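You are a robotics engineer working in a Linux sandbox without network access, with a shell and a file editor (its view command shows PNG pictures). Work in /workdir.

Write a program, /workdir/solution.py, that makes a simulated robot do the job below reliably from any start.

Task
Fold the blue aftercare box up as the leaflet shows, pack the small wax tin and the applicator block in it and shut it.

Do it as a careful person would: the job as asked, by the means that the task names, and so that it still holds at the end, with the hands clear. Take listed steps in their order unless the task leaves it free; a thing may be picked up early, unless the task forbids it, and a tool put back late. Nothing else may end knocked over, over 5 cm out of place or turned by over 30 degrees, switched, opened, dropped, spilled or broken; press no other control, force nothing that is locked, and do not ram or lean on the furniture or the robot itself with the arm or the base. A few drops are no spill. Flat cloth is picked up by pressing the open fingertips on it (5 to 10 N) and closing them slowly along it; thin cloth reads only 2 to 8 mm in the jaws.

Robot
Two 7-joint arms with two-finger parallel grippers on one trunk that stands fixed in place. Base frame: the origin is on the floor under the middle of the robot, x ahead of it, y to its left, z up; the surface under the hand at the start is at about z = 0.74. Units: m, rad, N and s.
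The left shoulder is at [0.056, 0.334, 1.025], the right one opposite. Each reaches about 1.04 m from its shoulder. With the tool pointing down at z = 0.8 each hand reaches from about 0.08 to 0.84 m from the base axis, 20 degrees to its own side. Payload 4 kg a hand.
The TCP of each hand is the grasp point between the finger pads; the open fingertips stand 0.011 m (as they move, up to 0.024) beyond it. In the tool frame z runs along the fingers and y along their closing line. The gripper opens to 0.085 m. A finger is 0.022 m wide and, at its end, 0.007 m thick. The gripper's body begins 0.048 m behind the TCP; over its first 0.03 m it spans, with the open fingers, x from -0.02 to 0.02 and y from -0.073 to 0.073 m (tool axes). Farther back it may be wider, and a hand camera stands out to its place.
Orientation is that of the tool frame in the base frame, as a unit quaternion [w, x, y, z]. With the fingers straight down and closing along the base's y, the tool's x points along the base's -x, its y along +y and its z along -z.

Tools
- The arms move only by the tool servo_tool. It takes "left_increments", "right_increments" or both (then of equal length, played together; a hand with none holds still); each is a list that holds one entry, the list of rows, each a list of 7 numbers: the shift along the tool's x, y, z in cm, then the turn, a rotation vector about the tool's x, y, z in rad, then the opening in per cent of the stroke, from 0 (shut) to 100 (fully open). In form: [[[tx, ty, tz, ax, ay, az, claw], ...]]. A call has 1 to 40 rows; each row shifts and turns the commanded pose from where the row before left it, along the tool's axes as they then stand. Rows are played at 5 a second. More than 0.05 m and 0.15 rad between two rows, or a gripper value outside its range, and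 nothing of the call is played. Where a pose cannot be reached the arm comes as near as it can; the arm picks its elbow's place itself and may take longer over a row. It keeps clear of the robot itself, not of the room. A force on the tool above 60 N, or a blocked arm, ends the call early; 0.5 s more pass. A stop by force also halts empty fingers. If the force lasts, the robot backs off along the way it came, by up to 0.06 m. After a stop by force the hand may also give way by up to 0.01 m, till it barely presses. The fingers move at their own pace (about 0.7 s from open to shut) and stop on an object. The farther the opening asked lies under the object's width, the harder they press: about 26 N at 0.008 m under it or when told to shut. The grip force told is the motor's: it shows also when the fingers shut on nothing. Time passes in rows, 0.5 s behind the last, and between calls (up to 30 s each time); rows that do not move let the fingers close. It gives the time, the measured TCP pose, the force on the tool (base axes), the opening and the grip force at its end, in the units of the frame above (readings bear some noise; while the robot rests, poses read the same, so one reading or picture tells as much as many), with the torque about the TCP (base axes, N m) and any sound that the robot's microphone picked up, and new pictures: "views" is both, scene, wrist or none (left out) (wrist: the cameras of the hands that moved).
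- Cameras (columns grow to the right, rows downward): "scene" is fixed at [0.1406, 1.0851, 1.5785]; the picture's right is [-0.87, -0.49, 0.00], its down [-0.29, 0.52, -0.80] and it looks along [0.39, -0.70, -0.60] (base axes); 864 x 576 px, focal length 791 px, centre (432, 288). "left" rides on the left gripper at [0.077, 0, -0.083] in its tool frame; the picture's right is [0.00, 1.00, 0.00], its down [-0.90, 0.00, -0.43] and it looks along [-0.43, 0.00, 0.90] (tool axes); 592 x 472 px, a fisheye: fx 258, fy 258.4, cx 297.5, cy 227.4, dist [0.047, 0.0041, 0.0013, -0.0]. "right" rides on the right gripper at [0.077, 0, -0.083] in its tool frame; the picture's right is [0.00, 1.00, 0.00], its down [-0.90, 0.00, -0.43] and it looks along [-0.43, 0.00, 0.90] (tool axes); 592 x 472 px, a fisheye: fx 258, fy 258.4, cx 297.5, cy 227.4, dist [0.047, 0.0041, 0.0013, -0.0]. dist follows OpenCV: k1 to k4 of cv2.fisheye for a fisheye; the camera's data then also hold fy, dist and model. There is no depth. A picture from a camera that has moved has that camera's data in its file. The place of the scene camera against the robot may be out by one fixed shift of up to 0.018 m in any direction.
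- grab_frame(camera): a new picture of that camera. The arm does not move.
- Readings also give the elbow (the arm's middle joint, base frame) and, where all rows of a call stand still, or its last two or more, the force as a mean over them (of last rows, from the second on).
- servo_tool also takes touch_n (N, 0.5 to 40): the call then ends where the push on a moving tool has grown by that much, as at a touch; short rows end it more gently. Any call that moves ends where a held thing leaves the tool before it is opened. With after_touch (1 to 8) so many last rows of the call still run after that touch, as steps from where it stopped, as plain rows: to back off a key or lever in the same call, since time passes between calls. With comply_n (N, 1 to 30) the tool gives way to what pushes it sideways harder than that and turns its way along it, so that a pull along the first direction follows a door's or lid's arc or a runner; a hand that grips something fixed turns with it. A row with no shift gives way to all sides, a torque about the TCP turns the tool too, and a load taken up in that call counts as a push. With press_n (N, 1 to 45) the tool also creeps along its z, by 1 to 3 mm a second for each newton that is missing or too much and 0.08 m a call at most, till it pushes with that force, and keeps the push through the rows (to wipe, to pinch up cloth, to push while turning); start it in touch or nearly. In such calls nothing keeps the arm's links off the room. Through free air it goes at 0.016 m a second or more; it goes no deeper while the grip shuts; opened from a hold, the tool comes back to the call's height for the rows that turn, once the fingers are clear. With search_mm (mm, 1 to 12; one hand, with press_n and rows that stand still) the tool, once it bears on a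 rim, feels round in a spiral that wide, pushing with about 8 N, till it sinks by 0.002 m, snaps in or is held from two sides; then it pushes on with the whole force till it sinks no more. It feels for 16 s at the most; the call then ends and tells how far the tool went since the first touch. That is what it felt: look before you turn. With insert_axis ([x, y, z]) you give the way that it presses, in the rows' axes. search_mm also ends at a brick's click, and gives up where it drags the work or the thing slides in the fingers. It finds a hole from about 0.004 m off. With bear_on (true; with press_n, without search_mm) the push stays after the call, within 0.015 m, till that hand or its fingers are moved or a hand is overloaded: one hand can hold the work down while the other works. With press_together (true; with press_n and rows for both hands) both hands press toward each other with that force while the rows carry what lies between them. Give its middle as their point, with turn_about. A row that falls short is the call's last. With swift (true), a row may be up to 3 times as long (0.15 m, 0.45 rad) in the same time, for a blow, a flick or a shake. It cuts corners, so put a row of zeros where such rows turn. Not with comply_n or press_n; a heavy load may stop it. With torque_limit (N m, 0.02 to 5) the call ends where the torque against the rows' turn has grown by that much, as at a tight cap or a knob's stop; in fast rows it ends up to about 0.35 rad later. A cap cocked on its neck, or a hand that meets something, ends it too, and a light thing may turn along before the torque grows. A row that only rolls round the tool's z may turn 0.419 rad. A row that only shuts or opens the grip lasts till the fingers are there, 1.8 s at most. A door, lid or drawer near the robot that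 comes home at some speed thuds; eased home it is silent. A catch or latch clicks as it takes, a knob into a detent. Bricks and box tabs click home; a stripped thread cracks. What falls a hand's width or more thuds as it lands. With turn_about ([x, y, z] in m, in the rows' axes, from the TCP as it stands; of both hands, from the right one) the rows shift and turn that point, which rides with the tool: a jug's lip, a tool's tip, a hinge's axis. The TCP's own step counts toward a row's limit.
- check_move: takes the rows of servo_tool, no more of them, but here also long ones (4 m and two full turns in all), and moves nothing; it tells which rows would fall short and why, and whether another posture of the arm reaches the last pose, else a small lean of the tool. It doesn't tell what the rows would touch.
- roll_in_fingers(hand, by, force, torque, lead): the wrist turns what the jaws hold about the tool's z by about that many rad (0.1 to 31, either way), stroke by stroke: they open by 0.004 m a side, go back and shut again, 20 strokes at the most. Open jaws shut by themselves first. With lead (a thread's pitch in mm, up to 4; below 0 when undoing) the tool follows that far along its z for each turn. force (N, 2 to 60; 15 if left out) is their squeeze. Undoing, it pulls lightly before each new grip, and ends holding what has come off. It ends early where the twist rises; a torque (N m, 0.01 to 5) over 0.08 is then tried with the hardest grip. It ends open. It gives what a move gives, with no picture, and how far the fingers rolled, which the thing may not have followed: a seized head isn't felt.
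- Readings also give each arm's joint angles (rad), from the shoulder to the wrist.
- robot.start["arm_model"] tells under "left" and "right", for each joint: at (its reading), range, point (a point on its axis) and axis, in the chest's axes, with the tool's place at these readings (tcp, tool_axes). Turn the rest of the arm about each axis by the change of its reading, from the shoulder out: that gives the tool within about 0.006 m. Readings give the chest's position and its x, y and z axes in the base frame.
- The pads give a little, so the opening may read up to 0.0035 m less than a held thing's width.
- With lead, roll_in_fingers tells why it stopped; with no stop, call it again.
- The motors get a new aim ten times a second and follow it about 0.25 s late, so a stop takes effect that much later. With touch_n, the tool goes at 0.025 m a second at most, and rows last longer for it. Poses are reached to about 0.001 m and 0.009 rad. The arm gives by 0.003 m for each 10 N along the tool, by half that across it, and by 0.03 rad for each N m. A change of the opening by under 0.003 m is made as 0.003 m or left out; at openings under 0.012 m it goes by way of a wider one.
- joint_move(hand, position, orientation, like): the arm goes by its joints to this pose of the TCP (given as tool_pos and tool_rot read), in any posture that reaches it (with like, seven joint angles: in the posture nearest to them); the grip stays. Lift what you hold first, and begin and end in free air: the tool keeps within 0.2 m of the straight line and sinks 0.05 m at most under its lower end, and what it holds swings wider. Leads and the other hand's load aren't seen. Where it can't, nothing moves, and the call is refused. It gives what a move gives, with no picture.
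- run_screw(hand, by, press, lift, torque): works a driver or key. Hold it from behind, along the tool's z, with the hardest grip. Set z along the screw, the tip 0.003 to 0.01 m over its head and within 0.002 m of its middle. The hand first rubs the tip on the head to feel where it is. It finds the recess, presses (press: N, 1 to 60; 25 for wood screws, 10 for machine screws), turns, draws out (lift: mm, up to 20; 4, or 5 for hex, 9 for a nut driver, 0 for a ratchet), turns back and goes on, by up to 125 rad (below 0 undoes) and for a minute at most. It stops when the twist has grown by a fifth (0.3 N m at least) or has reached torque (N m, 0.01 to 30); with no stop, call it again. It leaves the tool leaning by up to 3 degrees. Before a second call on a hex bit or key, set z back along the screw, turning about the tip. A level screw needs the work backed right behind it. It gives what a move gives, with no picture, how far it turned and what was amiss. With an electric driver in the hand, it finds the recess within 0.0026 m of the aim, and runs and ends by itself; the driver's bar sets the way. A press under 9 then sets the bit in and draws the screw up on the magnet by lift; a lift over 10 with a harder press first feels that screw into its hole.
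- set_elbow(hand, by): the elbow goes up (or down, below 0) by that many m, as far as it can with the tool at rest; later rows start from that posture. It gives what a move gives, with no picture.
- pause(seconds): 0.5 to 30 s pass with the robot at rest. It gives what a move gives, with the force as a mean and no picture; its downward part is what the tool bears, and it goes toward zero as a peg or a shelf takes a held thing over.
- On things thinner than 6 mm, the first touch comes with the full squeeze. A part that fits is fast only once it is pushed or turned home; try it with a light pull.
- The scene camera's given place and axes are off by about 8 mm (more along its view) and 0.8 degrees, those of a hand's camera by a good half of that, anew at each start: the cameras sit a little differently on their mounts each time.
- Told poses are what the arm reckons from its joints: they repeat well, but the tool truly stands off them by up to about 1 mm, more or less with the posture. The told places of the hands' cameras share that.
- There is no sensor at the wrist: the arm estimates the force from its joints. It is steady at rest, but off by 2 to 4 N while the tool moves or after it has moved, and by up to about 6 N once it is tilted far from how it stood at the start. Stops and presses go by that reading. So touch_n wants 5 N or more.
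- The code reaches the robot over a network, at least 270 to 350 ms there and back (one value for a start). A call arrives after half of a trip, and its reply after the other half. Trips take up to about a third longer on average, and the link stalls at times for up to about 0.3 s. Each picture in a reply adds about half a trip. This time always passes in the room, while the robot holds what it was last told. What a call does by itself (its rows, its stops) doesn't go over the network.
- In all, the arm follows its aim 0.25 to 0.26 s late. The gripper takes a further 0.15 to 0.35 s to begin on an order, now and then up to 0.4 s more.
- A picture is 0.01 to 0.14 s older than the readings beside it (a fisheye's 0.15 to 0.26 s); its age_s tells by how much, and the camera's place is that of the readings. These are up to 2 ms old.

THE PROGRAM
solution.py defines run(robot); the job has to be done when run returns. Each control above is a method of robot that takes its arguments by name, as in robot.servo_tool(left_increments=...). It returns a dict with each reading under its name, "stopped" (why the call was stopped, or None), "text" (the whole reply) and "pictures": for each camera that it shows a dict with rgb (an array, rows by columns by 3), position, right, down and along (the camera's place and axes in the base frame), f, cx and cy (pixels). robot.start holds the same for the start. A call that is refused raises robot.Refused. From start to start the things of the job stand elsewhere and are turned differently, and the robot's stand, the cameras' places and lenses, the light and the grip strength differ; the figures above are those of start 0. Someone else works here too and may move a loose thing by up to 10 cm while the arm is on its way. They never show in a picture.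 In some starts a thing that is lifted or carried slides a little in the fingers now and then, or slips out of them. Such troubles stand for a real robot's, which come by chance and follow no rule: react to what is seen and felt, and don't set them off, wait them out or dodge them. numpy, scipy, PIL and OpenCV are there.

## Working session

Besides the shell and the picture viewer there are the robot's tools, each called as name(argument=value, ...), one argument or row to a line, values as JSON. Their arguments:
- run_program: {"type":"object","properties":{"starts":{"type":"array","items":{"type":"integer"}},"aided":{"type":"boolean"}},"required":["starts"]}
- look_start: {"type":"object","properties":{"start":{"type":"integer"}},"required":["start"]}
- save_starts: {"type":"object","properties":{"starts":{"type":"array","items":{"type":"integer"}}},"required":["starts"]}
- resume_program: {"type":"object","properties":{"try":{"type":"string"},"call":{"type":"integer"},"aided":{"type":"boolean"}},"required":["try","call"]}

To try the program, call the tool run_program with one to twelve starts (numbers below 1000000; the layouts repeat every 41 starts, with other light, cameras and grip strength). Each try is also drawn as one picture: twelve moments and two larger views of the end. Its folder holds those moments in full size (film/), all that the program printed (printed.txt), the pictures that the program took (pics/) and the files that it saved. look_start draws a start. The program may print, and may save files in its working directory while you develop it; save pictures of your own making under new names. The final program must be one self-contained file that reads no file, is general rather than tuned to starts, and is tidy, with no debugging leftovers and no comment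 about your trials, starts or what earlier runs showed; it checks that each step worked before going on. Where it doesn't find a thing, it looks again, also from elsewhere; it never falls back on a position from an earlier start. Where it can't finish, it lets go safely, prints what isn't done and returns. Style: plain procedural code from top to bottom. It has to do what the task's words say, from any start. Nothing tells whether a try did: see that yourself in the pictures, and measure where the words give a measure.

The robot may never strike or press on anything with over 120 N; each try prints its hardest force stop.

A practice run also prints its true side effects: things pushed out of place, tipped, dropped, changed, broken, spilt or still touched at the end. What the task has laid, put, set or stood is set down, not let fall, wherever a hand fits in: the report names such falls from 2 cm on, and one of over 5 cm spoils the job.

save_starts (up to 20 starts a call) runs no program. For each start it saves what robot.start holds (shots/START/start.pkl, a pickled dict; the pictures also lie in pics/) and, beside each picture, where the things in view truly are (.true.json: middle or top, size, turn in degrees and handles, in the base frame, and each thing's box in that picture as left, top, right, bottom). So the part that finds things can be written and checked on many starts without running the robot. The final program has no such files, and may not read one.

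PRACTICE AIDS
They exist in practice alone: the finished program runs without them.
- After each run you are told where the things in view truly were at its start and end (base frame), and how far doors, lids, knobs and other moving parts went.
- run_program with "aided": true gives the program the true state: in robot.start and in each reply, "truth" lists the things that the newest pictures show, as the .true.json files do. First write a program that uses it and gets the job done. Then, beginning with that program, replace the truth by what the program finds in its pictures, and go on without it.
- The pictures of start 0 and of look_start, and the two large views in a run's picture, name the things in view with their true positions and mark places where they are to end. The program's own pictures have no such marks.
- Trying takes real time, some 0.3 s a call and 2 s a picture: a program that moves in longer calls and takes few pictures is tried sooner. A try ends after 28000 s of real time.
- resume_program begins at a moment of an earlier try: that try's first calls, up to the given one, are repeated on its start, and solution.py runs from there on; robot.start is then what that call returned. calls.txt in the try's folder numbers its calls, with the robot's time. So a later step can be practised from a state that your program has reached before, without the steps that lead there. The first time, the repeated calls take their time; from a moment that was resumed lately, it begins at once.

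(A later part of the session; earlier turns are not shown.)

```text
Trying to fold the wings: left hand out of reach, approached as far as the arm can: row 6 (row 6: joint 6 at its end (1 is at the shoulder); short by 0.006 m and 0.017 rad)
The left hand could not draw back fully: left hand out of reach, approached as far as the arm can: row 1 (row 1: joint 6 at its end (1 is at the shoulder); short by 0.015 m and 0.0 rad)
Not done: fold the wings; fold the flap; pack the tin; pack the block; shut the lid

start 2016: the program ran to its end; ended at 789 s after 210 calls; force stops 0; side effects: none; picture: runs/103_start2016/film.png
truly, at the start (base frame, m): blue aftercare box middle [0.552, 0.183, 0.741], turned 3.0 degrees; small wax tin middle [0.586, -0.079, 0.749], turned 139.0 degrees; blue aftercare box inside top [0.552, 0.185, 0.743], turned 3.0 degrees; applicator block middle [0.718, -0.081, 0.749], turned 113.0 degrees; blue aftercare box inner wall middle [0.562, 0.019, 0.741], turned to 0.0 degrees (shut 90.0, open 0.0); blue aftercare box left side middle [0.45, 0.177, 0.741], turned to -0.0 degrees (shut 90.0, open 0.0); blue aftercare box wall top middle [0.56, 0.047, 0.741], turned to -0.0 degrees (shut 90.0, open 0.0); blue aftercare box back wall middle [0.546, 0.29, 0.741], turned to -0.0 degrees (shut 90.0, open 0.0); blue aftercare box left back ear middle [0.444, 0.284, 0.741], turned to 0.0 degrees (shut 90.0, open 0.0); blue aftercare box front wall middle [0.558, 0.076, 0.741], turned to -0.0 degrees (shut 90.0, open 0.0); blue aftercare box left front ear middle [0.456, 0.07, 0.741], turned to -0.0 degrees (shut 90.0, open 0.0); blue aftercare box right side middle [0.654, 0.189, 0.741], turned to -0.0 degrees (shut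 90.0, open 0.0); blue aftercare box right back ear middle [0.647, 0.296, 0.741], turned to 0.0 degrees (shut 90.0, open 0.0); blue aftercare box lid middle [0.54, 0.392, 0.741], turned to 0.0 degrees (shut 90.0, open 0.0); blue aftercare box left lid wing middle [0.448, 0.39, 0.741], turned to 0.0 degrees (shut 90.0, open 0.0); blue aftercare box right front ear middle [0.66, 0.082, 0.741], turned to -0.0 degrees (shut 90.0, open 0.0)
truly, at the end (base frame, m): blue aftercare box inside top [0.48, -0.003, 0.743], turned 4.0 degrees; blue aftercare box wall top middle [0.486, -0.083, 0.793], turned to 87.0 degrees (shut 90.0, open 0.0); blue aftercare box lid flap middle [0.485, -0.074, 0.771], turned to 87.0 degrees (shut 90.0, open 0.0); blue aftercare box front wall middle [0.486, -0.086, 0.767], turned to 89.4 degrees (shut 90.0, open 0.0); blue aftercare box inner wall middle [0.486, -0.079, 0.768], turned to 92.2 degrees (shut 90.0, open 0.0); blue aftercare box lid middle [0.48, 0.003, 0.792], turned to 92.7 degrees (shut 90.0, open 0.0); blue aftercare box right lid wing middle [0.55, 0.004, 0.773], turned to 96.6 degrees (shut 90.0, open 0.0); blue aftercare box left lid wing middle [0.411, -0.005, 0.773], turned to 97.6 degrees (shut 90.0, open 0.0); blue aftercare box right side middle [0.557, 0.001, 0.767], turned to 89.3 degrees (shut 90.0, open 0.0); blue aftercare box left side middle [0.404, -0.01, 0.767], turned to 89.3 degrees (shut 90.0, open 0.0); blue aftercare box back wall middle [0.475, 0.078, 0.767], turned to 87.6 degrees (shut 90.0, open 0.0)
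truly, parts that move: blue aftercare box inner wall turns from 90 (shut) to 0 (open) degrees: 0 at the start, -6.9 to 123.4 on the way, 92.2 at the end; blue aftercare box left side turns from 90 (shut) to 0 (open) degrees: -0 at the start, -0 to 146.9 on the way, 89.3 at the end; blue aftercare box wall top turns from 90 (shut) to 0 (open) degrees: -0 at the start, -2.7 to 88.7 on the way, 87 at the end; blue aftercare box back wall turns from 90 (shut) to 0 (open) degrees: -0 at the start, -0.6 to 90.6 on the way, 87.6 at the end; blue aftercare box left back ear turns from 90 (shut) to 0 (open) degrees: 0 at the start, -28 to 156.8 on the way, 89.5 at the end; blue aftercare box front wall turns from 90 (shut) to 0 (open) degrees: -0 at the start, -0 to 91.9 on the way, 89.4 at the end; blue aftercare box left front ear turns from 90 (shut) to 0 (open) degrees: -0 at the start, -28 to 159.4 on the way, 89.6 at the end; blue aftercare box right side turns from 90 (shut) to 0 (open) degrees: -0 at the start, -0 to 145.7 on the way, 89.3 at the end
The box is folded, packed and shut.

start 2017: the program ran to its end; ended at 770 s after 196 calls; force stops 0; side effects: none; picture: runs/103_start2017/film.png
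truly, at the start (base frame, m): blue aftercare box middle [0.628, 0.048, 0.741], turned 20.0 degrees; small wax tin middle [0.84, -0.188, 0.749], turned -146.0 degrees; blue aftercare box inside top [0.627, 0.05, 0.743], turned 20.0 degrees; applicator block middle [0.603, -0.264, 0.749], turned 165.0 degrees; blue aftercare box left lid wing middle [0.469, 0.216, 0.741], turned to 0.0 degrees (shut 90.0, open 0.0); blue aftercare box left back ear middle [0.495, 0.113, 0.741], turned to 0.0 degrees (shut 90.0, open 0.0); blue aftercare box lid middle [0.556, 0.245, 0.741], turned to -0.0 degrees (shut 90.0, open 0.0); blue aftercare box back wall middle [0.591, 0.149, 0.741], turned to -0.0 degrees (shut 90.0, open 0.0); blue aftercare box lid flap middle [0.523, 0.336, 0.741], turned to 0.0 degrees (shut 90.0, open 0.0); blue aftercare box right lid wing middle [0.641, 0.279, 0.741], turned to 0.0 degrees (shut 90.0, open 0.0); blue aftercare box left front ear middle [0.568, -0.088, 0.741], turned to -0.0 degrees (shut 90.0, open 0.0); blue aftercare box left side middle [0.532, 0.013, 0.741], turned to -0.0 degrees (shut 90.0, open 0.0); blue aftercare box right back ear middle [0.687, 0.183, 0.741], turned to 0.0 degrees (shut 90.0, open 0.0); blue aftercare box right side middle [0.724, 0.083, 0.741], turned to -0.0 degrees (shut 90.0, open 0.0); blue aftercare box inner wall middle [0.684, -0.107, 0.741], turned to -0.0 degrees (shut 90.0, open 0.0); blue aftercare box wall top middle [0.674, -0.08, 0.741], turned to -0.0 degrees (shut 90.0, open 0.0)
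truly, at the end (base frame, m): blue aftercare box inside top [0.564, 0.115, 0.743], turned 4.0 degrees; blue aftercare box wall top middle [0.57, 0.035, 0.793], turned to 88.9 degrees (shut 90.0, open 0.0); blue aftercare box lid flap middle [0.569, 0.043, 0.77], turned to 86.7 degrees (shut 90.0, open 0.0); blue aftercare box front wall middle [0.57, 0.032, 0.767], turned to 89.4 degrees (shut 90.0, open 0.0); blue aftercare box inner wall middle [0.57, 0.039, 0.767], turned to 90.3 degrees (shut 90.0, open 0.0); blue aftercare box lid middle [0.564, 0.121, 0.792], turned to 93.0 degrees (shut 90.0, open 0.0); blue aftercare box right lid wing middle [0.634, 0.123, 0.772], turned to 94.2 degrees (shut 90.0, open 0.0); blue aftercare box left lid wing middle [0.494, 0.112, 0.772], turned to 96.6 degrees (shut 90.0, open 0.0); blue aftercare box right side middle [0.641, 0.119, 0.767], turned to 89.4 degrees (shut 90.0, open 0.0); blue aftercare box left side middle [0.488, 0.108, 0.767], turned to 89.4 degrees (shut 90.0, open 0.0); blue aftercare box back wall middle [0.558, 0.196, 0.767], turned to 87.6 degrees (shut 90.0, open 0.0); leaflet middle [0.963, 0.187, 0.873], turned -107.0 degrees
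truly, parts that move: blue aftercare box left lid wing turns from 90 (shut) to 0 (open) degrees: 0 at the start, 0 to 162.9 on the way, 96.6 at the end; blue aftercare box left back ear turns from 90 (shut) to 0 (open) degrees: 0 at the start, -27.9 to 156.7 on the way, 89.4 at the end; blue aftercare box lid turns from 90 (shut) to 0 (open) degrees: -0 at the start, -0 to 93 on the way, 93 at the end; blue aftercare box back wall turns from 90 (shut) to 0 (open) degrees: -0 at the start, -0.6 to 90.6 on the way, 87.6 at the end; blue aftercare box lid flap turns from 90 (shut) to 0 (open) degrees: 0 at the start, -1.3 to 105.2 on the way, 86.7 at the end; blue aftercare box right lid wing turns from 90 (shut) to 0 (open) degrees: 0 at the start, -0.1 to 158.9 on the way, 94.2 at the end; blue aftercare box left front ear turns from 90 (shut) to 0 (open) degrees: -0 at the start, -27.9 to 158.2 on the way, 89.6 at the end; blue aftercare box left side turns from 90 (shut) to 0 (open) degrees: -0 at the start, -0 to 146.9 on the way, 89.4 at the end
The box is folded, packed and shut.

start 2018: the program ran to its end; ended at 865 s after 242 calls; force stops 0; side effects: none; picture: runs/103_start2018/film.png
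truly, at the start (base frame, m): blue aftercare box middle [0.531, 0.193, 0.741], turned -28.0 degrees; small wax tin middle [0.537, -0.126, 0.749], turned -70.0 degrees; blue aftercare box inside top [0.532, 0.195, 0.743], turned -28.0 degrees; applicator block middle [0.71, 0.032, 0.749], turned 70.0 degrees; blue aftercare box left back ear middle [0.492, 0.336, 0.741], turned to 0.0 degrees (shut 90.0, open 0.0); blue aftercare box back wall middle [0.582, 0.288, 0.741], turned to -0.0 degrees (shut 90.0, open 0.0); blue aftercare box left side middle [0.441, 0.242, 0.741], turned to -0.0 degrees (shut 90.0, open 0.0); blue aftercare box left lid wing middle [0.552, 0.424, 0.741], turned to 0.0 degrees (shut 90.0, open 0.0); blue aftercare box lid middle [0.631, 0.378, 0.741], turned to 0.0 degrees (shut 90.0, open 0.0); blue aftercare box right back ear middle [0.672, 0.239, 0.741], turned to 0.0 degrees (shut 90.0, open 0.0); blue aftercare box left front ear middle [0.39, 0.147, 0.741], turned to -0.0 degrees (shut 90.0, open 0.0); blue aftercare box right lid wing middle [0.713, 0.337, 0.741], turned to 0.0 degrees (shut 90.0, open 0.0); blue aftercare box right side middle [0.621, 0.145, 0.741], turned to -0.0 degrees (shut 90.0, open 0.0); blue aftercare box lid flap middle [0.677, 0.463, 0.741], turned to 0.0 degrees (shut 90.0, open 0.0); blue aftercare box front wall middle [0.48, 0.099, 0.741], turned to -0.0 degrees (shut 90.0, open 0.0); blue aftercare box right front ear middle [0.57, 0.05, 0.741], turned to -0.0 degrees (shut 90.0, open 0.0)
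truly, at the end (base frame, m): blue aftercare box inside top [0.515, 0.11, 0.743], turned -8.0 degrees; blue aftercare box wall top middle [0.503, 0.031, 0.793], turned to 87.6 degrees (shut 90.0, open 0.0); blue aftercare box front wall middle [0.503, 0.027, 0.767], turned to 89.4 degrees (shut 90.0, open 0.0); blue aftercare box lid flap middle [0.504, 0.039, 0.769], turned to 86.5 degrees (shut 90.0, open 0.0); blue aftercare box inner wall middle [0.504, 0.035, 0.768], turned to 91.6 degrees (shut 90.0, open 0.0); blue aftercare box lid middle [0.516, 0.115, 0.791], turned to 93.3 degrees (shut 90.0, open 0.0); blue aftercare box left lid wing middle [0.446, 0.123, 0.772], turned to 95.7 degrees (shut 90.0, open 0.0); blue aftercare box right lid wing middle [0.586, 0.102, 0.772], turned to 92.6 degrees (shut 90.0, open 0.0); blue aftercare box left side middle [0.439, 0.12, 0.767], turned to 89.5 degrees (shut 90.0, open 0.0); blue aftercare box right side middle [0.591, 0.097, 0.767], turned to 89.4 degrees (shut 90.0, open 0.0); blue aftercare box back wall middle [0.527, 0.19, 0.767], turned to 87.6 degrees (shut 90.0, open 0.0); leaflet middle [0.909, 0.165, 0.873], turned -78.0 degrees
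truly, parts that move: blue aftercare box left back ear turns from 90 (shut) to 0 (open) degrees: 0 at the start, -29 to 156.9 on the way, 89.4 at the end; blue aftercare box back wall turns from 90 (shut) to 0 (open) degrees: -0 at the start, -0.6 to 90.6 on the way, 87.6 at the end; blue aftercare box left side turns from 90 (shut) to 0 (open) degrees: -0 at the start, -0 to 147.2 on the way, 89.5 at the end; blue aftercare box left lid wing turns from 90 (shut) to 0 (open) degrees: 0 at the start, 0 to 161.9 on the way, 95.7 at the end; blue aftercare box lid turns from 90 (shut) to 0 (open) degrees: 0 at the start, 0 to 93.3 on the way, 93.3 at the end; blue aftercare box right back ear turns from 90 (shut) to 0 (open) degrees: 0 at the start, -27.4 to 157.9 on the way, 89.5 at the end; blue aftercare box left front ear turns from 90 (shut) to 0 (open) degrees: -0 at the start, -29 to 158.8 on the way, 89.6 at the end; blue aftercare box right lid wing turns from 90 (shut) to 0 (open) degrees: 0 at the start, 0 to 156.4 on the way, 92.6 at the end
Trying to fold the wings: left hand out of reach, approached as far as the arm can: row 6 (row 6: joint 6 at its end (1 is at the shoulder); short by 0.004 m and 0.017 rad)
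The left hand could not draw back fully: left hand out of reach, approached as far as the arm can: row 1 (row 1: joint 6 at its end (1 is at the shoulder); short by 0.011 m and 0.0 rad)
Trying to pack the block: the block is no longer where it was
The box is folded, packed and shut.

start 2019: the program ran to its end; ended at 827 s after 219 calls; force stops 0; side effects: none; picture: runs/103_start2019/film.png
truly, at the start (base frame, m): blue aftercare box middle [0.57, 0.284, 0.741], turned -13.0 degrees; small wax tin middle [0.463, 0.029, 0.749], turned 92.0 degrees; blue aftercare box inside top [0.57, 0.285, 0.743], turned -13.0 degrees; applicator block middle [0.664, -0.048, 0.749], turned -113.0 degrees; blue aftercare box left side middle [0.471, 0.307, 0.741], turned to -0.0 degrees (shut 90.0, open 0.0); blue aftercare box back wall middle [0.594, 0.388, 0.741], turned to -0.0 degrees (shut 90.0, open 0.0); blue aftercare box left back ear middle [0.495, 0.411, 0.741], turned to 0.0 degrees (shut 90.0, open 0.0); blue aftercare box right side middle [0.67, 0.261, 0.741], turned to -0.0 degrees (shut 90.0, open 0.0); blue aftercare box front wall middle [0.546, 0.179, 0.741], turned to -0.0 degrees (shut 90.0, open 0.0); blue aftercare box left front ear middle [0.446, 0.202, 0.741], turned to -0.0 degrees (shut 90.0, open 0.0); blue aftercare box right back ear middle [0.694, 0.365, 0.741], turned to 0.0 degrees (shut 90.0, open 0.0); blue aftercare box lid middle [0.617, 0.487, 0.741], turned to 0.0 degrees (shut 90.0, open 0.0); blue aftercare box left lid wing middle [0.529, 0.511, 0.741], turned to 0.0 degrees (shut 90.0, open 0.0); blue aftercare box wall top middle [0.539, 0.151, 0.741], turned to -0.0 degrees (shut 90.0, open 0.0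); blue aftercare box right front ear middle [0.645, 0.156, 0.741], turned to -0.0 degrees (shut 90.0, open 0.0); blue aftercare box inner wall middle [0.533, 0.123, 0.741], turned to 0.0 degrees (shut 90.0, open 0.0)
truly, at the end (base frame, m): blue aftercare box middle [0.485, 0.014, 0.741], turned 0.0 degrees; blue aftercare box inside top [0.485, 0.016, 0.743], turned 0.0 degrees; blue aftercare box wall top middle [0.485, -0.064, 0.793], turned to 88.0 degrees (shut 90.0, open 0.0); blue aftercare box front wall middle [0.485, -0.068, 0.767], turned to 89.4 degrees (shut 90.0, open 0.0); blue aftercare box inner wall middle [0.485, -0.061, 0.768], turned to 91.2 degrees (shut 90.0, open 0.0); blue aftercare box lid flap middle [0.485, -0.056, 0.768], turned to 86.2 degrees (shut 90.0, open 0.0); blue aftercare box lid middle [0.485, 0.021, 0.791], turned to 93.5 degrees (shut 90.0, open 0.0); blue aftercare box left lid wing middle [0.415, 0.018, 0.771], turned to 97.3 degrees (shut 90.0, open 0.0); blue aftercare box right lid wing middle [0.554, 0.019, 0.771], turned to 97.3 degrees (shut 90.0, open 0.0); blue aftercare box left side middle [0.408, 0.014, 0.767], turned to 89.5 degrees (shut 90.0, open 0.0); blue aftercare box right side middle [0.561, 0.014, 0.767], turned to 89.5 degrees (shut 90.0, open 0.0); blue aftercare box back wall middle [0.484, 0.097, 0.767], turned to 87.6 degrees (shut 90.0, open 0.0)
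truly, parts that move: blue aftercare box left side turns from 90 (shut) to 0 (open) degrees: -0 at the start, -0 to 146.2 on the way, 89.5 at the end; blue aftercare box back wall turns from 90 (shut) to 0 (open) degrees: -0 at the start, -0.7 to 90.6 on the way, 87.6 at the end; blue aftercare box left back ear turns from 90 (shut) to 0 (open) degrees: 0 at the start, -27.5 to 158.3 on the way, 89.5 at the end; blue aftercare box right side turns from 90 (shut) to 0 (open) degrees: -0 at the start, -0 to 146 on the way, 89.5 at the end; blue aftercare box front wall turns from 90 (shut) to 0 (open) degrees: -0 at the start, -0 to 91 on the way, 89.4 at the end; blue aftercare box left front ear turns from 90 (shut) to 0 (open) degrees: -0 at the start, -27.5 to 158.9 on the way, 89.6 at the end; blue aftercare box right back ear turns from 90 (shut) to 0 (open) degrees: 0 at the start, -26.8 to 156.1 on the way, 89.5 at the end; blue aftercare box lid turns from 90 (shut) to 0 (open) degrees: 0 at the start, 0 to 93.5 on the way, 93.5 at the end
The box is folded, packed and shut.

start 2020: the program ran to its end; ended at 1266 s after 374 calls; force stops 0; side effects: none; picture: runs/103_start2020/film.png
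truly, at the start (base frame, m): blue aftercare box middle [0.435, 0.533, 0.741], turned 70.0 degrees; small wax tin middle [0.53, 0.323, 0.749], turned -23.0 degrees; blue aftercare box inside top [0.433, 0.534, 0.743], turned 70.0 degrees; applicator block middle [0.749, 0.566, 0.749], turned 104.0 degrees; blue aftercare box left side middle [0.4, 0.437, 0.741], turned to -0.0 degrees (shut 90.0, open 0.0); blue aftercare box back wall middle [0.334, 0.57, 0.741], turned to -0.0 degrees (shut 90.0, open 0.0); blue aftercare box front wall middle [0.536, 0.496, 0.741], turned to -0.0 degrees (shut 90.0, open 0.0); blue aftercare box left back ear middle [0.3, 0.474, 0.741], turned to 0.0 degrees (shut 90.0, open 0.0); blue aftercare box right side middle [0.47, 0.629, 0.741], turned to -0.0 degrees (shut 90.0, open 0.0); blue aftercare box left front ear middle [0.501, 0.4, 0.741], turned to -0.0 degrees (shut 90.0, open 0.0); blue aftercare box wall top middle [0.563, 0.486, 0.741], turned to -0.0 degrees (shut 90.0, open 0.0); blue aftercare box right back ear middle [0.37, 0.666, 0.741], turned to 0.0 degrees (shut 90.0, open 0.0); blue aftercare box inner wall middle [0.589, 0.476, 0.741], turned to 0.0 degrees (shut 90.0, open 0.0); blue aftercare box right front ear middle [0.571, 0.592, 0.741], turned to -0.0 degrees (shut 90.0, open 0.0); blue aftercare box lid middle [0.239, 0.606, 0.741], turned to 0.0 degrees (shut 90.0, open 0.0); blue aftercare box left lid wing middle [0.204, 0.521, 0.741], turned to 0.0 degrees (shut 90.0, open 0.0)
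truly, at the end (base frame, m): applicator block middle [0.749, 0.566, 0.749], turned 104.0 degrees; blue aftercare box lid flap middle [0.531, 0.463, 0.891], turned to 49.2 degrees (shut 90.0, open 0.0); leaflet middle [0.601, 0.842, 0.873], turned -50.0 degrees; blue aftercare box lid middle [0.531, 0.407, 0.819], turned to 12.2 degrees (shut 90.0, open 0.0); blue aftercare box left lid wing middle [0.461, 0.396, 0.835], turned to 97.4 degrees (shut 90.0, open 0.0); blue aftercare box right lid wing middle [0.601, 0.396, 0.835], turned to 93.9 degrees (shut 90.0, open 0.0); blue aftercare box back wall middle [0.53, 0.328, 0.754], turned to 30.1 degrees (shut 90.0, open 0.0)
truly, parts that move: blue aftercare box left side turns from 90 (shut) to 0 (open) degrees: -0 at the start, -0 to 147.6 on the way, 89.7 at the end; blue aftercare box back wall turns from 90 (shut) to 0 (open) degrees: -0 at the start, -2.1 to 59.6 on the way, 30.1 at the end; blue aftercare box front wall turns from 90 (shut) to 0 (open) degrees: -0 at the start, -0.1 to 90.5 on the way, 89.4 at the end; blue aftercare box left back ear turns from 90 (shut) to 0 (open) degrees: 0 at the start, -31 to 157.1 on the way, 92.3 at the end; blue aftercare box right side turns from 90 (shut) to 0 (open) degrees: -0 at the start, -0 to 145.5 on the way, 89.5 at the end; blue aftercare box left front ear turns from 90 (shut) to 0 (open) degrees: -0 at the start, -31.1 to 158.5 on the way, 89.6 at the end; blue aftercare box wall top turns from 90 (shut) to 0 (open) degrees: -0 at the start, -2.7 to 92.4 on the way, 91.1 at the end; blue aftercare box right back ear turns from 90 (shut) to 0 (open) degrees: 0 at the start, -25.4 to 157.6 on the way, 92.8 at the end
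ow 1 (row 1: joint 6 at its end (1 is at the shoulder); short by 0.008 m and 0.035 rad)
Trying to pack the block: left hand out of reach, approached as far as the arm can: row 11 (row 11: joint 6 at its end (1 is at the shoulder); short by 0.027 m and 0.052 rad)
The left hand could not draw back fully: left hand out of reach, approached as far as the arm can: row 1 (row 1: joint 6 at its end (1 is at the shoulder); short by 0.012 m and 0.0 rad)
The left hand could not draw back fully: left hand out of reach, approached as far as the arm can: row 1 (row 1: joint 6 at its end (1 is at the shoulder); short by 0.006 m and 0.0 rad)
Trying to pack the block: left hand out of reach, approached as far as the arm can: row 11 (row 11: joint 6 at its end (1 is at the shoulder); short by 0.024 m and 0.052 rad)
The left hand could not draw back fully: left hand out of reach, approached as far as the arm can: row 1 (row 1: joint 6 at its end (1 is at the shoulder); short by 0.008 m and 0.035 rad)
Trying to pack the block: left hand out of reach, approached as far as the arm can: row 11 (row 11: joint 6 at its end (1 is at the shoulder); short by 0.023 m and 0.052 rad)
The left hand could not draw back fully: left hand out of reach, approached as far as the arm can: row 1 (row 1: joint 6 at its end (1 is at the shoulder); short by 0.013 m and 0.017 rad)
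The left hand could not draw back fully: left hand out of reach, approached as far as the arm can: row 1 (row 1: joint 6 at its end (1 is at the shoulder); short by 0.005 m and 0.0 rad)
Trying to pack the block: left hand out of reach, approached as far as the arm can: row 11 (row 11: joint 6 at its end (1 is at the shoulder); short by 0.021 m and 0.052 rad)
The left hand could not draw back fully: left hand out of reach, approached as far as the arm can: row 1 (row 1: joint 6 at its end (1 is at the shoulder); short by 0.014 m and 0.017 rad)
Trying to pack the block: left hand out of reach, approached as far as the arm can: row 11 (row 11: joint 6 at its end (1 is at the shoulder); short by 0.026 m and 0.052 rad)
The left hand could not draw back fully: left hand out of reach, approached as far as the arm can: row 1 (row 1: joint 6 at its end (1 is at the shoulder); short by 0.013 m and 0.017 rad)
The left hand could not draw back fully: left hand out of reach, approached as far as the arm can: row 1 (row 1: joint 6 at its end (1 is at the shoulder); short by 0.006 m and 0.017 rad)
Not done: pack the block; shut the lid
```

```bash
cd /workdir && ls runs/103_start2015 && head -c 1500 runs/103_start2015/printed.txt; echo; echo ----; head -c 1500 runs/103_start2020/printed.txt; echo; sed -n 120,150p runs/103_start2015/calls.txt | cut -c1-260
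```

```text
calls.txt
film
film.png
pics
printed.txt
solution.py
Trying to fold the wings: left hand out of reach, approached as far as the arm can: row 6 (row 6: joint 6 at its end (1 is at the shoulder); short by 0.007 m and 0.035 rad)
The left hand could not draw back fully: left hand out of reach, approached as far as the arm can: row 1 (row 1: joint 6 at its end (1 is at the shoulder); short by 0.013 m and 0.0 rad)
Trying to fold the wings: left hand out of reach, approached as far as the arm can: row 6 (row 6: joint 6 at its end (1 is at the shoulder); short by 0.007 m and 0.017 rad)
The left hand could not draw back fully: left hand out of reach, approached as far as the arm can: row 1 (row 1: joint 6 at its end (1 is at the shoulder); short by 0.014 m and 0.0 rad)
Trying to fold the wings: left hand out of reach, approached as far as the arm can: row 6 (row 6: joint 6 at its end (1 is at the shoulder); short by 0.007 m and 0.017 rad)
The left hand could not draw back fully: left hand out of reach, approached as far as the arm can: row 1 (row 1: joint 6 at its end (1 is at the shoulder); short by 0.013 m and 0.0 rad)
Trying to fold the wings: left hand out of reach, approached as far as the arm can: row 6 (row 6: joint 6 at its end (1 is at the shoulder); short by 0.007 m and 0.017 rad)
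The left hand could not draw back fully: left hand out of reach, approached as far as the arm can: row 1 (row 1: joint 6 at its end (1 is at the shoulder); short by 0.015 m and 0.0 rad)
Trying to fold the wings: left hand out of reach, approached as 
----
Trying to raise the front wall: the end panel did not come up
Trying to raise the front wall: the end panel did not come up
Trying to raise the front wall: the end panel did not come up
Trying to raise the front wall: the end panel did not come up
Trying to raise the front wall: the end panel did not come up
Trying to pack the block: left hand out of reach, approached as far as the arm can: row 9 (row 9: joint 6 at its end (1 is at the shoulder); short by 0.012 m and 0.052 rad)
The left hand could not draw back fully: left hand out of reach, approached as far as the arm can: row 1 (row 1: joint 6 at its end (1 is at the shoulder); short by 0.009 m and 0.017 rad)
Trying to pack the block: left hand out of reach, approached as far as the arm can: row 11 (row 11: joint 6 at its end (1 is at the shoulder); short by 0.024 m and 0.052 rad)
The left hand could not draw back fully: left hand out of reach, approached as far as the arm can: row 1 (row 1: joint 6 at its end (1 is at the shoulder); short by 0.01 m and 0.017 rad)
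Trying to pack the block: left hand out of reach, approached as far as the arm can: row 11 (row 11: joint 6 at its end (1 is at the shoulder); short by 0.023 m and 0.052 rad)
The left hand could not draw back fully: left hand out of reach, approached as far as the arm can: row 1 (row 1: joint 6 at its end (1 is at the shoulder); short by 0.008 m and 0.035 rad)
Trying to pack the block: left hand out of reach, approached as far as the arm can: row 11 (row 11: join
120 461.6 s servo_tool
121 464.0 s servo_tool
122 465.5 s servo_tool
123 467.2 s servo_tool
124 473.8 s servo_tool
125 475.9 s servo_tool
126 477.2 s servo_tool
127 478.2 s servo_tool
128 479.9 s servo_tool
129 481.4 s servo_tool
130 483.3 s servo_tool
131 485.7 s servo_tool
132 488.5 s servo_tool
133 492.9 s servo_tool
134 495.3 s servo_tool
135 496.8 s servo_tool
136 498.5 s servo_tool
137 505.3 s servo_tool
138 507.4 s servo_tool
139 508.9 s servo_tool
140 509.9 s servo_tool
141 511.6 s servo_tool
142 513.1 s servo_tool
143 514.9 s servo_tool
144 517.2 s servo_tool
145 520.0 s servo_tool
146 524.7 s servo_tool
147 527.2 s servo_tool
148 528.4 s servo_tool
149 530.1 s servo_tool
150 537.1 s servo_tool
```

```bash
cd /workdir && sed -n 420,900p solution.py
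```

```text
def project(view, points, error=None):
    place, axes = camera_pose(view, error)
    x, y, z = np.moveaxis((points - place) @ axes, -1, 0)
    lens = view.data
    if lens.get('model') == 'fisheye':
        r = np.hypot(x, y) + 1e-9
        t = np.arctan2(r, z)
        scale = t * (1 + sum(k * t ** (2 * i + 2) for i, k in enumerate(lens['dist']))) / r
    else:
        scale = 1 / np.maximum(z, 1)
    return np.stack([lens['cx'] + lens['f'] * scale * x,
                     lens['cy'] + lens.get('fy', lens['f']) * scale * y], -1)


def sample(image, pixels):
    return cv2.remap(image, pixels.astype(np.float32), None, cv2.INTER_LINEAR)


def covered(eye, points, places, reach):
    """Which lines from the eye to the edge points meet another panel before this far past them."""
    hit = np.zeros(len(points), bool)
    distance = np.linalg.norm(points - eye, axis=1)
    for number, (rot, shift, panel) in enumerate(zip(*places, PANELS.values())):
        start, way = (eye - shift) @ rot, (points - eye) @ rot
        corners = np.array(panel[3], float)
        border = np.roll(corners, -1, 0) - corners
        for level in (0, 3):
            t = (level - start[2]) / (way[:, 2] + 1e-9)
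            d = (start[:2] + t[:, None] * way[:, :2])[:, None] - corners
            side = d[..., 0] * border[:, 1] - d[..., 1] * border[:, 0]
            within = (side > 0).all(1) | (side < 0).all(1)
            hit |= within & (EDGE_PANEL != number) & (t > 0) & ((t - 1) * distance < reach)
    return hit


def match_edges(view, places, width):
    """Pair the card's visible edges with steps from blue to tan or wood up to width mm away."""
    eye = camera_pose(view)[0]
    rot, shift = places[0][EDGE_PANEL], places[1][EDGE_PANEL]
    to_eye = eye - np.einsum('nij,nj->ni', rot, EDGE_POINT) - shift
    distance = np.linalg.norm(to_eye, axis=1)
    to_eye /= distance[:, None]
    facing = (rot[:, :, 2] * to_eye).sum(1)
    flat = EDGE_POINT + np.outer(np.sign(facing), (0, 0, 1.5)) + EDGE_OUT * ~EDGE_CUT[:, None]
    point = np.einsum('nij,nj->ni', rot, flat) + shift
    out = np.einsum('nij,nj->ni', rot, EDGE_OUT)
    pixel = project(view, point)
    normal = (project(view, point + np.cross(out, rot[:, :, 2])) - pixel)[:, ::-1] * (1, -1)
    normal /= np.linalg.norm(normal, axis=1, keepdims=True) + 1e-9
    normal *= np.sign((normal * (project(view, point + out) - pixel)).sum(1))[:, None]
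    shown = (abs(facing) > 0.08) & ~covered(eye, point, places, -2.5)
    shown &= EDGE_CUT & ((out * to_eye).sum(1) > 0.35) | ~covered(eye, point + 4 * out, places, 1e4)

    per_mm = view.data['f'] / distance
    span = int(min(60, width * per_mm.max())) + 5
    steps = np.arange(-span, span + 1)
    across = pixel[:, None] + steps[:, None] * normal[:, None]
    blue, tint = sample(view.blue, across), sample(view.rgb, across) @ (-1, 0, 1)
    runs = np.lib.stride_tricks.sliding_window_view(blue, 6, axis=1)
    before, after = runs[..., 2], runs[..., 3]
    step = (before > 0) & (after <= 0) & (runs[..., :3].max(2) > 0.18) & (runs[..., 3:].min(2) < -0.08)
    offset = np.where(step, steps[2:-3] - 0.15 + before / (abs(before - after) + 1e-9), 1e3)
    offset = offset[np.arange(len(offset)), abs(offset).argmin(1)]
    found = shown & (abs(offset) < np.maximum(width * per_mm, 1.5))
    bare = sample(view.rgb, project(view, point - 4 * out)[None])[0] @ (1, 0, -1.15) > 20
    plain = ((tint > 20 + 0.4 * tint[:, [span]]) | (abs(steps) > (width + 3) * per_mm[:, None])).all(1)
    missing = shown & ~found & (bare | plain) & (pixel[:, 1] < GRIPPER_ROW - 10)
    return SimpleNamespace(found=found, missing=missing, flat=flat, normal=normal,
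                           pixel=pixel + offset[:, None] * normal, per_mm=per_mm, off=offset / per_mm)


def fit(views, creases=(), cameras=(), widths=(14, 8, 5, 3)):
    """Refine the box's place, these creases and these camera mounts; tell if the model fits."""
    spread = np.array([30, 30, 10] + [20] * len(creases) + [8, 8, 15, 1.5, 1.5, 1.5] * len(cameras))

    def state(x):
        angle = {**box.angle, **{name: x[3 + i] + box.angle.get(name, 0) for i, name in enumerate(creases)}}
        errors = {**mount, **dict(zip(cameras, x[3 + len(creases):].reshape(-1, 6)))}
        return box.origin + (x[0], x[1], 0), rz(x[2]) @ box.axes, angle, errors

    def misfit(x):
        *pose, errors = state(x)
        rots, shifts = panel_places(*pose)
        parts = []
        for view, m in zip(views, matches):
            k = m.found
            point = np.einsum('nij,nj->ni', rots[EDGE_PANEL[k]], m.flat[k]) + shifts[EDGE_PANEL[k]]
            miss = ((project(view, point, errors[view.name]) - m.pixel[k]) * m.normal[k]).sum(1)
            parts.append(miss / m.per_mm[k])
        return np.concatenate(parts)

    x, old_mount = np.zeros(len(spread)), dict(mount)
    for width in np.repeat(widths, 2):
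        places = panel_places(*state(x)[:3])
        mount.update(state(x)[3])
        matches = [match_edges(view, places, width) for view in views]
        miss = misfit(x)
        slope = np.array([misfit(x + 0.1 * unit) - miss for unit in np.eye(len(x))]).T * 10
        change = np.zeros(len(x))
        for _ in range(5):
            weighted = slope.T / (1 + ((miss + slope @ change) * 3 / width) ** 2) / 4
            change = -np.linalg.solve(weighted @ slope + np.diag(spread ** -2.0),
                                      weighted @ miss + x / spread ** 2)
        x = x + change
    found = sum(m.found.sum() for m in matches)
    good = found >= 25 and sum(m.missing.sum() for m in matches) < 0.2 * found
    mount.update(state(x)[3] if good else old_mount)
    if good:
        box.origin, box.axes, box.angle = state(x)[:3]
    return good


def read_crease(views, name):
    """Measure the angle of one crease."""
    def agreement(angle):
        places = panel_places(box.origin, box.axes, {**box.angle, name: angle})
        matches = [match_edges(view, places, 4) for view in views]
        return sum((1 - np.minimum(m.off[m.found] ** 2, 16) / 32).sum() - m.missing.sum() for m in matches)

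    box.angle[name] = max(range(-60 if name[0] == 'ear' else 0, 118, 3),
                          key=lambda angle: agreement(angle) - abs(angle - box.angle.get(name, 0)) / 50)


def watch(hand, *waypoints):
    """Move, come to rest in free air and take pictures."""
    views = views_of(go(hand, *waypoints, STAY, STAY, views='wrist'))
    true_aim(hand)
    return views


def search_box(views):
    """Find the box, folded as it is, within 12 cm of where it was."""
    places = panel_places(box.origin, box.axes, box.angle)
    rot, shift = places[0][EDGE_PANEL], places[1][EDGE_PANEL]
    pairs = np.array([np.einsum('nij,nj->ni', rot, EDGE_POINT + off * EDGE_OUT) + shift for off in (-8, 9)])
    shifts = vec(*[(x, y, 0) for x in range(-120, 121, 8) for y in range(-120, 121, 8)])
    yaws = np.arange(-30, 31, 3)
    scores = -np.add.outer(abs(yaws) / 5, np.linalg.norm(shifts, axis=1) / 20)
    for view in views:
        rim = pairs[:, ~covered(camera_pose(view)[0], pairs[1], places, 1e4)][:, ::2] - box.origin
        for row, yaw in zip(scores, yaws):
            inner, outer = project(view, (rim @ rz(yaw).T)[:, None] + box.origin + shifts[:, None])
            row += ((sample(view.blue, inner) > 0.1) & (sample(view.blue, outer) < 0)).sum(1)
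    i, j = np.unravel_index(scores.argmax(), scores.shape)
    box.origin, box.axes = box.origin + shifts[j], rz(yaws[i]) @ box.axes


def inspect(views, *creases, cameras=()):
    """Bring the box's place and these creases up to date."""
    origin, axes, angle = box.origin, box.axes, box.angle
    for wide, names in ((False, creases), (True, creases), (False, (*reversed(angle), *creases))):
        box.origin, box.axes, box.angle = origin, axes, dict(angle)
        if wide:
            search_box(views)
        fit(views)
        for name in names:
            read_crease(views, name)
        if fit(views, list(dict.fromkeys(names)), cameras):
            return
    box.origin, box.axes, box.angle = origin, axes, angle
    raise Trouble('the box does not look as it should')


# ---------------------------------------------------------------- the table and the loose things

CELL = 4
MAP_CORNER = vec(60, -760)
MAP = np.stack(np.meshgrid(np.arange(290), np.arange(440), indexing='ij'), -1) * CELL + MAP_CORNER
SIZE = {'tin': (56, 56), 'block': (80, 50)}
RADIUS = {'tin': 28, 'block': 46}
PACKED_AT = {'tin': vec(0, -31, 0), 'block': vec(0, 40, 0)}
OUTLINE = np.vstack([EDGE_POINT[EDGE_CUT][::4, :2], *[(x, y) for x in (-55, 0, 55) for y in range(-130, 290, 50)]])


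def from_above(view, image, grid, height):
    return sample(image, project(view, np.dstack([grid, np.full(grid.shape[:2], TABLE + height)])))


def disc(cells):
    return cv2.getStructuringElement(cv2.MORPH_ELLIPSE, (cells, cells))


def footprint(origin, axes, shape, corner):
    """The cells of a map that the flat blank covers."""
    mask = np.zeros(shape, np.uint8)
    for panel in PANELS.values():
        cells = (origin[:2] + np.array(panel[3]) @ axes[:2, :2].T - corner) / CELL
        cv2.fillConvexPoly(mask, np.round(cells[:, ::-1]).astype(np.int32), 1)
    return mask


def on_map(field, points):
    cells = np.clip(np.round((points - MAP_CORNER) / CELL).astype(int), 0, np.array(field.shape) - 1)
    return field[cells[..., 0], cells[..., 1]]


def depth_in(mask):
    """The distance to the border of a region, negative outside it."""
    mask = mask.astype(np.uint8)
    return CELL * (cv2.distanceTransform(mask, cv2.DIST_L2, 5).clip(0, 999)
                   - cv2.distanceTransform(1 - mask, cv2.DIST_L2, 5).clip(0, 999))


def find_blank(views):
    """Search the whole table for the flat blank, and true the hands' cameras on it."""
    blue = np.array([from_above(view, view.blue, MAP, 3) for view in views])
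    votes = np.clip((blue > 0.2).sum(0) - (blue < -0.08).sum(0), -1, 1).astype(np.float32)
    guesses = []
    for yaw in range(0, 360, 4):
        shape = footprint(vec(0, 0), rz(yaw), (191, 191), vec(-95, -95) * CELL)
        score = cv2.filter2D(votes, -1, 2.0 * shape - cv2.dilate(shape, disc(13)), borderType=cv2.BORDER_CONSTANT)
        guesses.append((score.max() / shape.sum(), yaw, *MAP.reshape(-1, 2)[score.argmax()]))
    best = max(guesses)
    opposite = max(guess for guess in guesses if abs(wrap(guess[1] - best[1])) > 150)
    near = [view for view in views if view.name != 'scene']
    for score, yaw, x, y in (best, opposite):
        box.origin, box.axes = vec(x, y, TABLE), rz(yaw) @ np.diag([1 if cos(yaw) > 0 else -1, 1, 1])
        if score > 0.6 and fit(near, cameras=tuple(SHOULDER), widths=(20, 12, 8, 5, 3)):
            return True
    return False


def find_thing(views, name, grid=MAP):
    """The place and heading of the tin or the block, or None: where most pictures agree, as the nearest shows it."""
    cell = grid[1, 0, 0] - grid[0, 0, 0]
    length, width = SIZE[name]
    sightings = {}
    for number, view in enumerate(views):
        red, green, blue = np.moveaxis(from_above(view, view.rgb, grid, 17) + 8, -1, 0)
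        if name == 'tin':
            masks = [(green > 1.15 * red) & (green > share * blue) & (blue > 0.78 * green) for share in (0.78, 0.86)]
        else:
            shade = green / np.percentile(view.rgb[::4, ::4].max(2), 85)
            masks = [(abs(np.log(blue / red) - 0.04) < 0.32) & (shade > low) & (shade < high)
                     for low in (0, 0.1, 0.16, 0.24) for high in (0.42, 0.55, 0.72)]
        yellow = (green > 2 * blue) & (red > green)
        masks = [cv2.morphologyEx(mask.astype(np.uint8), cv2.MORPH_OPEN, disc(3 if cell > 2 else 9)) for mask in masks]
        for contour in [c for mask in masks for c in cv2.findContours(mask, cv2.RETR_LIST, cv2.CHAIN_APPROX_NONE)[0]]:
            border = grid[contour[:, 0, 1], contour[:, 0, 0]].astype(np.float32)
            middle, (a, b), yaw = cv2.minAreaRect(border)
            fill = cv2.contourArea(cv2.convexHull(border)) / max(a * b, 1)
            error = max(abs(max(a, b) + cell - length), abs(min(a, b) + cell - width))
            distance = np.linalg.norm(view.place - (*middle, TABLE))
            slant = np.linalg.norm(view.place[:2] - middle) / (view.place[2] - TABLE)
            if error > 7 + max(distance / 70, 14 * slant) or abs(fill - (0.79 if name == 'tin' else 0.95)) > 0.12:
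                continue
            if view.name != 'scene' and not 35 < project(view, vec(*middle, TABLE + 17))[1] < GRIPPER_ROW:
                continue
            if room.inside is not None and on_map(room.inside, vec(*middle)) < -30:
                continue
            apart = np.linalg.norm(grid - middle, axis=2)
            if name == 'block' and grid is MAP and yellow[apart < 70].sum() * cell ** 2 < 60:
                continue
            if name == 'tin' and red[apart < 15].max() < np.median(red[apart < 25]) + 25:
                continue
            sighting = distance + 20 * error, *middle, yaw if a > b else yaw + 90
            sightings[number] = min(sighting, sightings.get(number, sighting))
    if not sightings:
        return None
    doubt, x, y, yaw = np.array(list(sightings.values())).T
    best = (doubt - 1000 * (np.hypot(x - x[:, None], y - y[:, None]) < 45).sum(1)).argmin()
    best = np.where(np.hypot(x - x[best], y - y[best]) < 45, doubt, np.inf).argmin()
    room.things[name] = vec(x[best], y[best])
    return room.things[name], yaw[best]


def map_table(views):
    """Find the table's border, and what stands on it besides the blank and the two things."""
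    blank = footprint(box.origin, box.axes, MAP.shape[:2], MAP_CORNER)
    ring = abs(depth_in(blank) + 35) < 15
    votes = np.zeros(MAP.shape[:2])
    for view in views:
        red, green, blue = np.moveaxis(np.log(cv2.blur(from_above(view, view.rgb, MAP, 0), (3, 3)) + 4), -1, 0)
        warmth = red - blue
        warm = (warmth > 0.15) & (red > 3.7)
        if (ring & warm).sum() < 100:
            continue
        redness = red - green - 0.35 * warmth
        bright = warm & (warmth > 0.55 * np.median(warmth[ring & warm]))
        wood = abs(redness - np.median(redness[ring & warm])) < 0.06
        votes += bright * np.where(wood, 1, -0.7) * (0.6 if view.name == 'scene' else 1)
    known = depth_in(blank) > -14
    for name, place in room.things.items():
        known |= np.linalg.norm(MAP - place, axis=2) < RADIUS[name] + 18
    top = cv2.morphologyEx(((votes > 0) | known).astype(np.uint8), cv2.MORPH_OPEN, disc(17))
    labels = cv2.connectedComponents(top)[1]
    table = np.zeros_like(top)
    wood = top * (votes > 0) * (labels == on_map(labels, box.origin[:2]))
    cv2.fillConvexPoly(table, cv2.convexHull(cv2.findNonZero(cv2.morphologyEx(wood, cv2.MORPH_OPEN, disc(7)))), 1)
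    room.inside = depth_in(table)
    taken = (room.inside > 25) & (votes <= 0) & ~known
    room.clear = -depth_in(cv2.morphologyEx(taken.astype(np.uint8), cv2.MORPH_OPEN, disc(7)))


# The outermost places of the wrists, the room that the hands sweep, where the fingertips press
# on the card and where they come down beside it while the box is folded, all in the box frame.
FRONT_WRISTS = vec((33, -75, 350), (-5, -116, 420), (100, -175, 340), (82, -125, 305), (163, -246, 221),
                   (-163, -246, 221), (-140, -296, 221))
BACK_WRISTS = vec((208, 118, 325), (211, 151, 384), (98, 530, 420), (0, 82, 525), (0, 620, 280),
                  (-170, -24, 344), (0, 50, 375), (-97, 430, 335), (-211, 151, 317))
SWEPT = vec(*[(x, y) for x in (-150, 0, 120, 240) for y in range(-40, 161, 50)],
            *[(x, y) for x in (-120, 0, 100, 190) for y in (-150, -100, 210, 260, 310)],
            *[(x, y) for x in (-60, 20, 95) for y in (-270, -210, 360, 410, 450)])
PRESSED = vec((-15, 50), (0, -50), (-59, -77))
LANDINGS = vec(*[(s * x, y) for s in SIDES for x in (150, 190) for y in (10, 55)],
               (0, -210), (0, -240), (0, 350), (0, 375))


def choose_workplace():
    """Where both arms reach all of the blank with room to work; also the way there as outlines."""
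    best = None
    spots = MAP[70:160:2, 130:320:2].reshape(-1, 1, 2)
    start_yaw = heading(box.axes[:, 0])
    for yaw in [*range(-24, 25, 4), np.clip(start_yaw, -24, 24)]:
        def placed(points, share=1.0):
            axes = rz((yaw - start_yaw) * share) @ box.axes
            return box.origin[:2] + (spots - box.origin[:2]) * share + points[:, :2] @ axes[:2, :2].T

        def lack(room_left):
            return np.maximum(-room_left, 0).max(1)

        moved = np.linalg.norm(spots[:, 0] - box.origin[:2], axis=1) + 2 * abs(yaw - start_yaw)
        cost = 0.1 * moved + 0.8 * abs(yaw)
        for hand, wrists in ((F, FRONT_WRISTS), (B, BACK_WRISTS)):
            reach = np.hypot(np.linalg.norm(placed(wrists) - SHOULDER[hand][:2], axis=2),
                             wrists[:, 2] + TABLE - SHOULDER[hand][2])
            spare = np.minimum(WRIST_REACH - reach, reach - WRIST_NEAREST)
            cost += 40 * lack(spare) + 0.7 * lack(spare - 30)
        cost += 1.5 * lack(WRIST_REACH - 20 - np.linalg.norm(placed(PACKED_AT['block'][None]) - SHOULDER[F][:2], axis=2))
        cost += 20 * lack(on_map(room.inside, placed(PRESSED)) - 15)
        cost += 1.5 * lack(on_map(room.inside, placed(vec(*PANELS['floor'][3]))) - 15)
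        cost += 0.7 * lack(on_map(room.inside, placed(vec((0, -195), (0, 335)))) - 15)
        clear = on_map(room.clear, placed(SWEPT))
        cost += 10 * lack(clear - 10) + 0.5 * lack(clear - 40)
        way = np.concatenate([placed(OUTLINE, share) for share in (0.3, 0.65, 1)] + [placed(LANDINGS)], 1)
        cost += 5 * lack(on_map(room.clear, way) - 5)
        for name, place in room.things.items():
            overlap = lack(np.linalg.norm(way - place, axis=2) - RADIUS[name] - 10)
            cost += 30 * (overlap > 0) + 0.3 * overlap
        i = cost.argmin()
        if best is None or cost[i] < best[0]:
            best = cost[i], spots[i, 0], yaw, way[i]
    return best[1:]


# ---------------------------------------------------------------- handling the tin and the block

def surveys():
    """Pictures of the table from one pair of viewpoints after another, and last from under the lid."""
    for left, right in (((470, 275), (500, -55)), ((430, 600), (460, 150)), ((470, 80), (450, -420))):
        paths = {hand: [above(hand, 280), base_pose(*place, 280, spin, 85), STAY]
                 for hand, place, spin in (('left', left, 90), ('right', right, -90))}
        yield views_of(play(paths, views='both'))
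    place = to_base((0, 200, 0))[:2]
    if under_lid(place):
        stand_aside(F)
        yield watch(B, ducking(B, place, 205, short=True))


def under_lid(place):
    x, y, _ = to_box((*place, TABLE))
    return box.angle.get('back', 0) > 10 and abs(x) < 105 and 100 < y < 300


def in_tray(place):
    return box.angle.get('front', 0) > 80 and abs(to_box((*place, TABLE))).max() < 78


def reach_to(hand, place):
    return np.linalg.norm(place - SHOULDER[hand][:2], axis=-1)


def hand_for(place):
    """The hand with the easier way to a place; the other one makes room."""
    hand, other = (B, F) if under_lid(place) else sorted((F, B), key=lambda key: max(640, reach_to(key, place)))
    stand_aside(other)
    return hand


def reaching(hand, place, height, short=False):
    """Shut fingers over a place, or so far short that they do not hide it; the farther, the more they lean."""
    arm = rz(heading(place - SHOULDER[hand][:2]))
    lean = np.interp(reach_to(hand, place), (400, 560, 730, 890), (8, 25, 25, 55))
    shortfall = 95 + height * sin(lean - 30) + max(0, reach_to(hand, place) - 1000)
    point = vec(*place, TABLE + height) - arm[:, 0] * short * shortfall
    return at(to_box(point), box.axes.T @ arm @ ry(-lean) @ ACROSS @ mirror(), 0, HEEL)


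def ducking(hand, place, height, short=False):
    """The same for a place under the lid: the fingers come in flat from behind."""
    behind = 1.2 * max(0, height - 20) + 40 * short
    return at(to_box((*place, TABLE + height)) + (0, behind, 0), rx(-50 * end_of(hand)) @ ACROSS, 0, (0, -7, 0))


def approach_to(place):
    return ducking if under_lid(place) else reaching


def around(place):
    return np.stack(np.meshgrid(*[np.arange(-170, 171)] * 2, indexing='ij'), -1) + place


def hover_over(name):
    """Go to a loose thing and see it from above; if it is gone, search the table for it."""
    elsewhere = surveys()
    for _ in range(6):
        place = room.things[name]
        hand = hand_for(place)
        views = watch(hand, above(hand, 230), approach_to(place)(hand, place, 205, short=True))
        seen = find_thing(views, name, around(place))
        if seen and np.linalg.norm(seen[0] - place) < 50 and (hand == B or not under_lid(seen[0])):
            return hand, *seen
        if not seen and not any(find_thing(views, name) for views in elsewhere):
            break
    raise Trouble(f'the {name} was not found')


def confirm(views, name):
    """See a thing once more, from close by, just before touching it."""
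    place = room.things[name]
    seen = find_thing(views, name, around(place))
    if not seen or np.linalg.norm(seen[0] - place) > 25:
        raise Trouble(f'the {name} is no longer where it was')
    return seen


def card_points():
    """Points along the edges of the box as it is folded now, in the base frame."""
    rots, shifts = panel_places(box.origin, box.axes, box.angle)
    return np.einsum('nij,nj->ni', rots[EDGE_PANEL], EDGE_POINT) + shifts[EDGE_PANEL]


def card_gap(places, lowest=0, highest=999):
    """How far places lie from those edges of the box that are between two heights."""
    card = card_points() - (0, 0, TABLE)
    return cKDTree(card[(card[:, 2] > lowest) & (card[:, 2] < highest), :2]).query(places)[0]


def other_gap(places, name):
    other = next(key for key in SIZE if key != name)
    return np.linalg.norm(places - room.things[other], axis=-1) - RADIUS[other]


def free_spot(name, hand, reserved=None):
    """The nearest place where the thing is easy to take: off reserved places, or else with a clear way to it."""
    start, radius = room.things[name], RADIUS[name]
    spots = MAP[::2, ::2][(room.inside > 55)[::2, ::2]]

    def gaps(places):
        return np.array([card_gap(places, 0, 45), on_map(room.clear, places), other_gap(places, name)]) - radius

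    reach = reach_to(hand, spots)
    margins = [650 - reach, reach - 420, on_map(room.clear, spots) - 125, card_gap(spots, 62) - 125,
               *(gaps(spots) - 45)]
    if reserved is not None:
        margins += [3 * (cKDTree(reserved).query(spots)[0] - radius - 30)]
    else:
        for share in np.linspace(0.1, 0.9, 9):
            margins += [*3 * (gaps(start + (spots - start) * share) - np.minimum(gaps(start[None]) - 4, 10))]
    cost = np.linalg.norm(spots - start, axis=1) - 20 * np.minimum(margins, 0).sum(0)
    return spots[cost.argmin()]


def slide_thing(hand, name, goal):
    """Slide a loose thing with a fingertip on its top."""
    over = approach_to(room.things[name])
    place, _ = confirm(watch(hand, over(hand, room.things[name], 85, short=True)), name)
    go(hand, over(hand, place, 70), over(hand, place, 30))
    if not go(hand, over(hand, place, 6), step=4, touch_n=5)['stopped']:
        raise Trouble(f'the {name} is no longer where it was')
    top = 6 + (aimed(hand) - over(hand, place, 6)[0])[2]
    level = top - 1 - 5 * softness_of(hand)
    end = goal + 5 * (goal - place) / (1 + np.linalg.norm(goal - place))
    go(hand, *[over(hand, point, level) for point in np.linspace(place, end, 8)], STAY,
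       over(hand, end, top + 10), over(hand, end, 70), step=10)
    room.things[name] = goal


def best_grip(name, hand, place, yaw):
```

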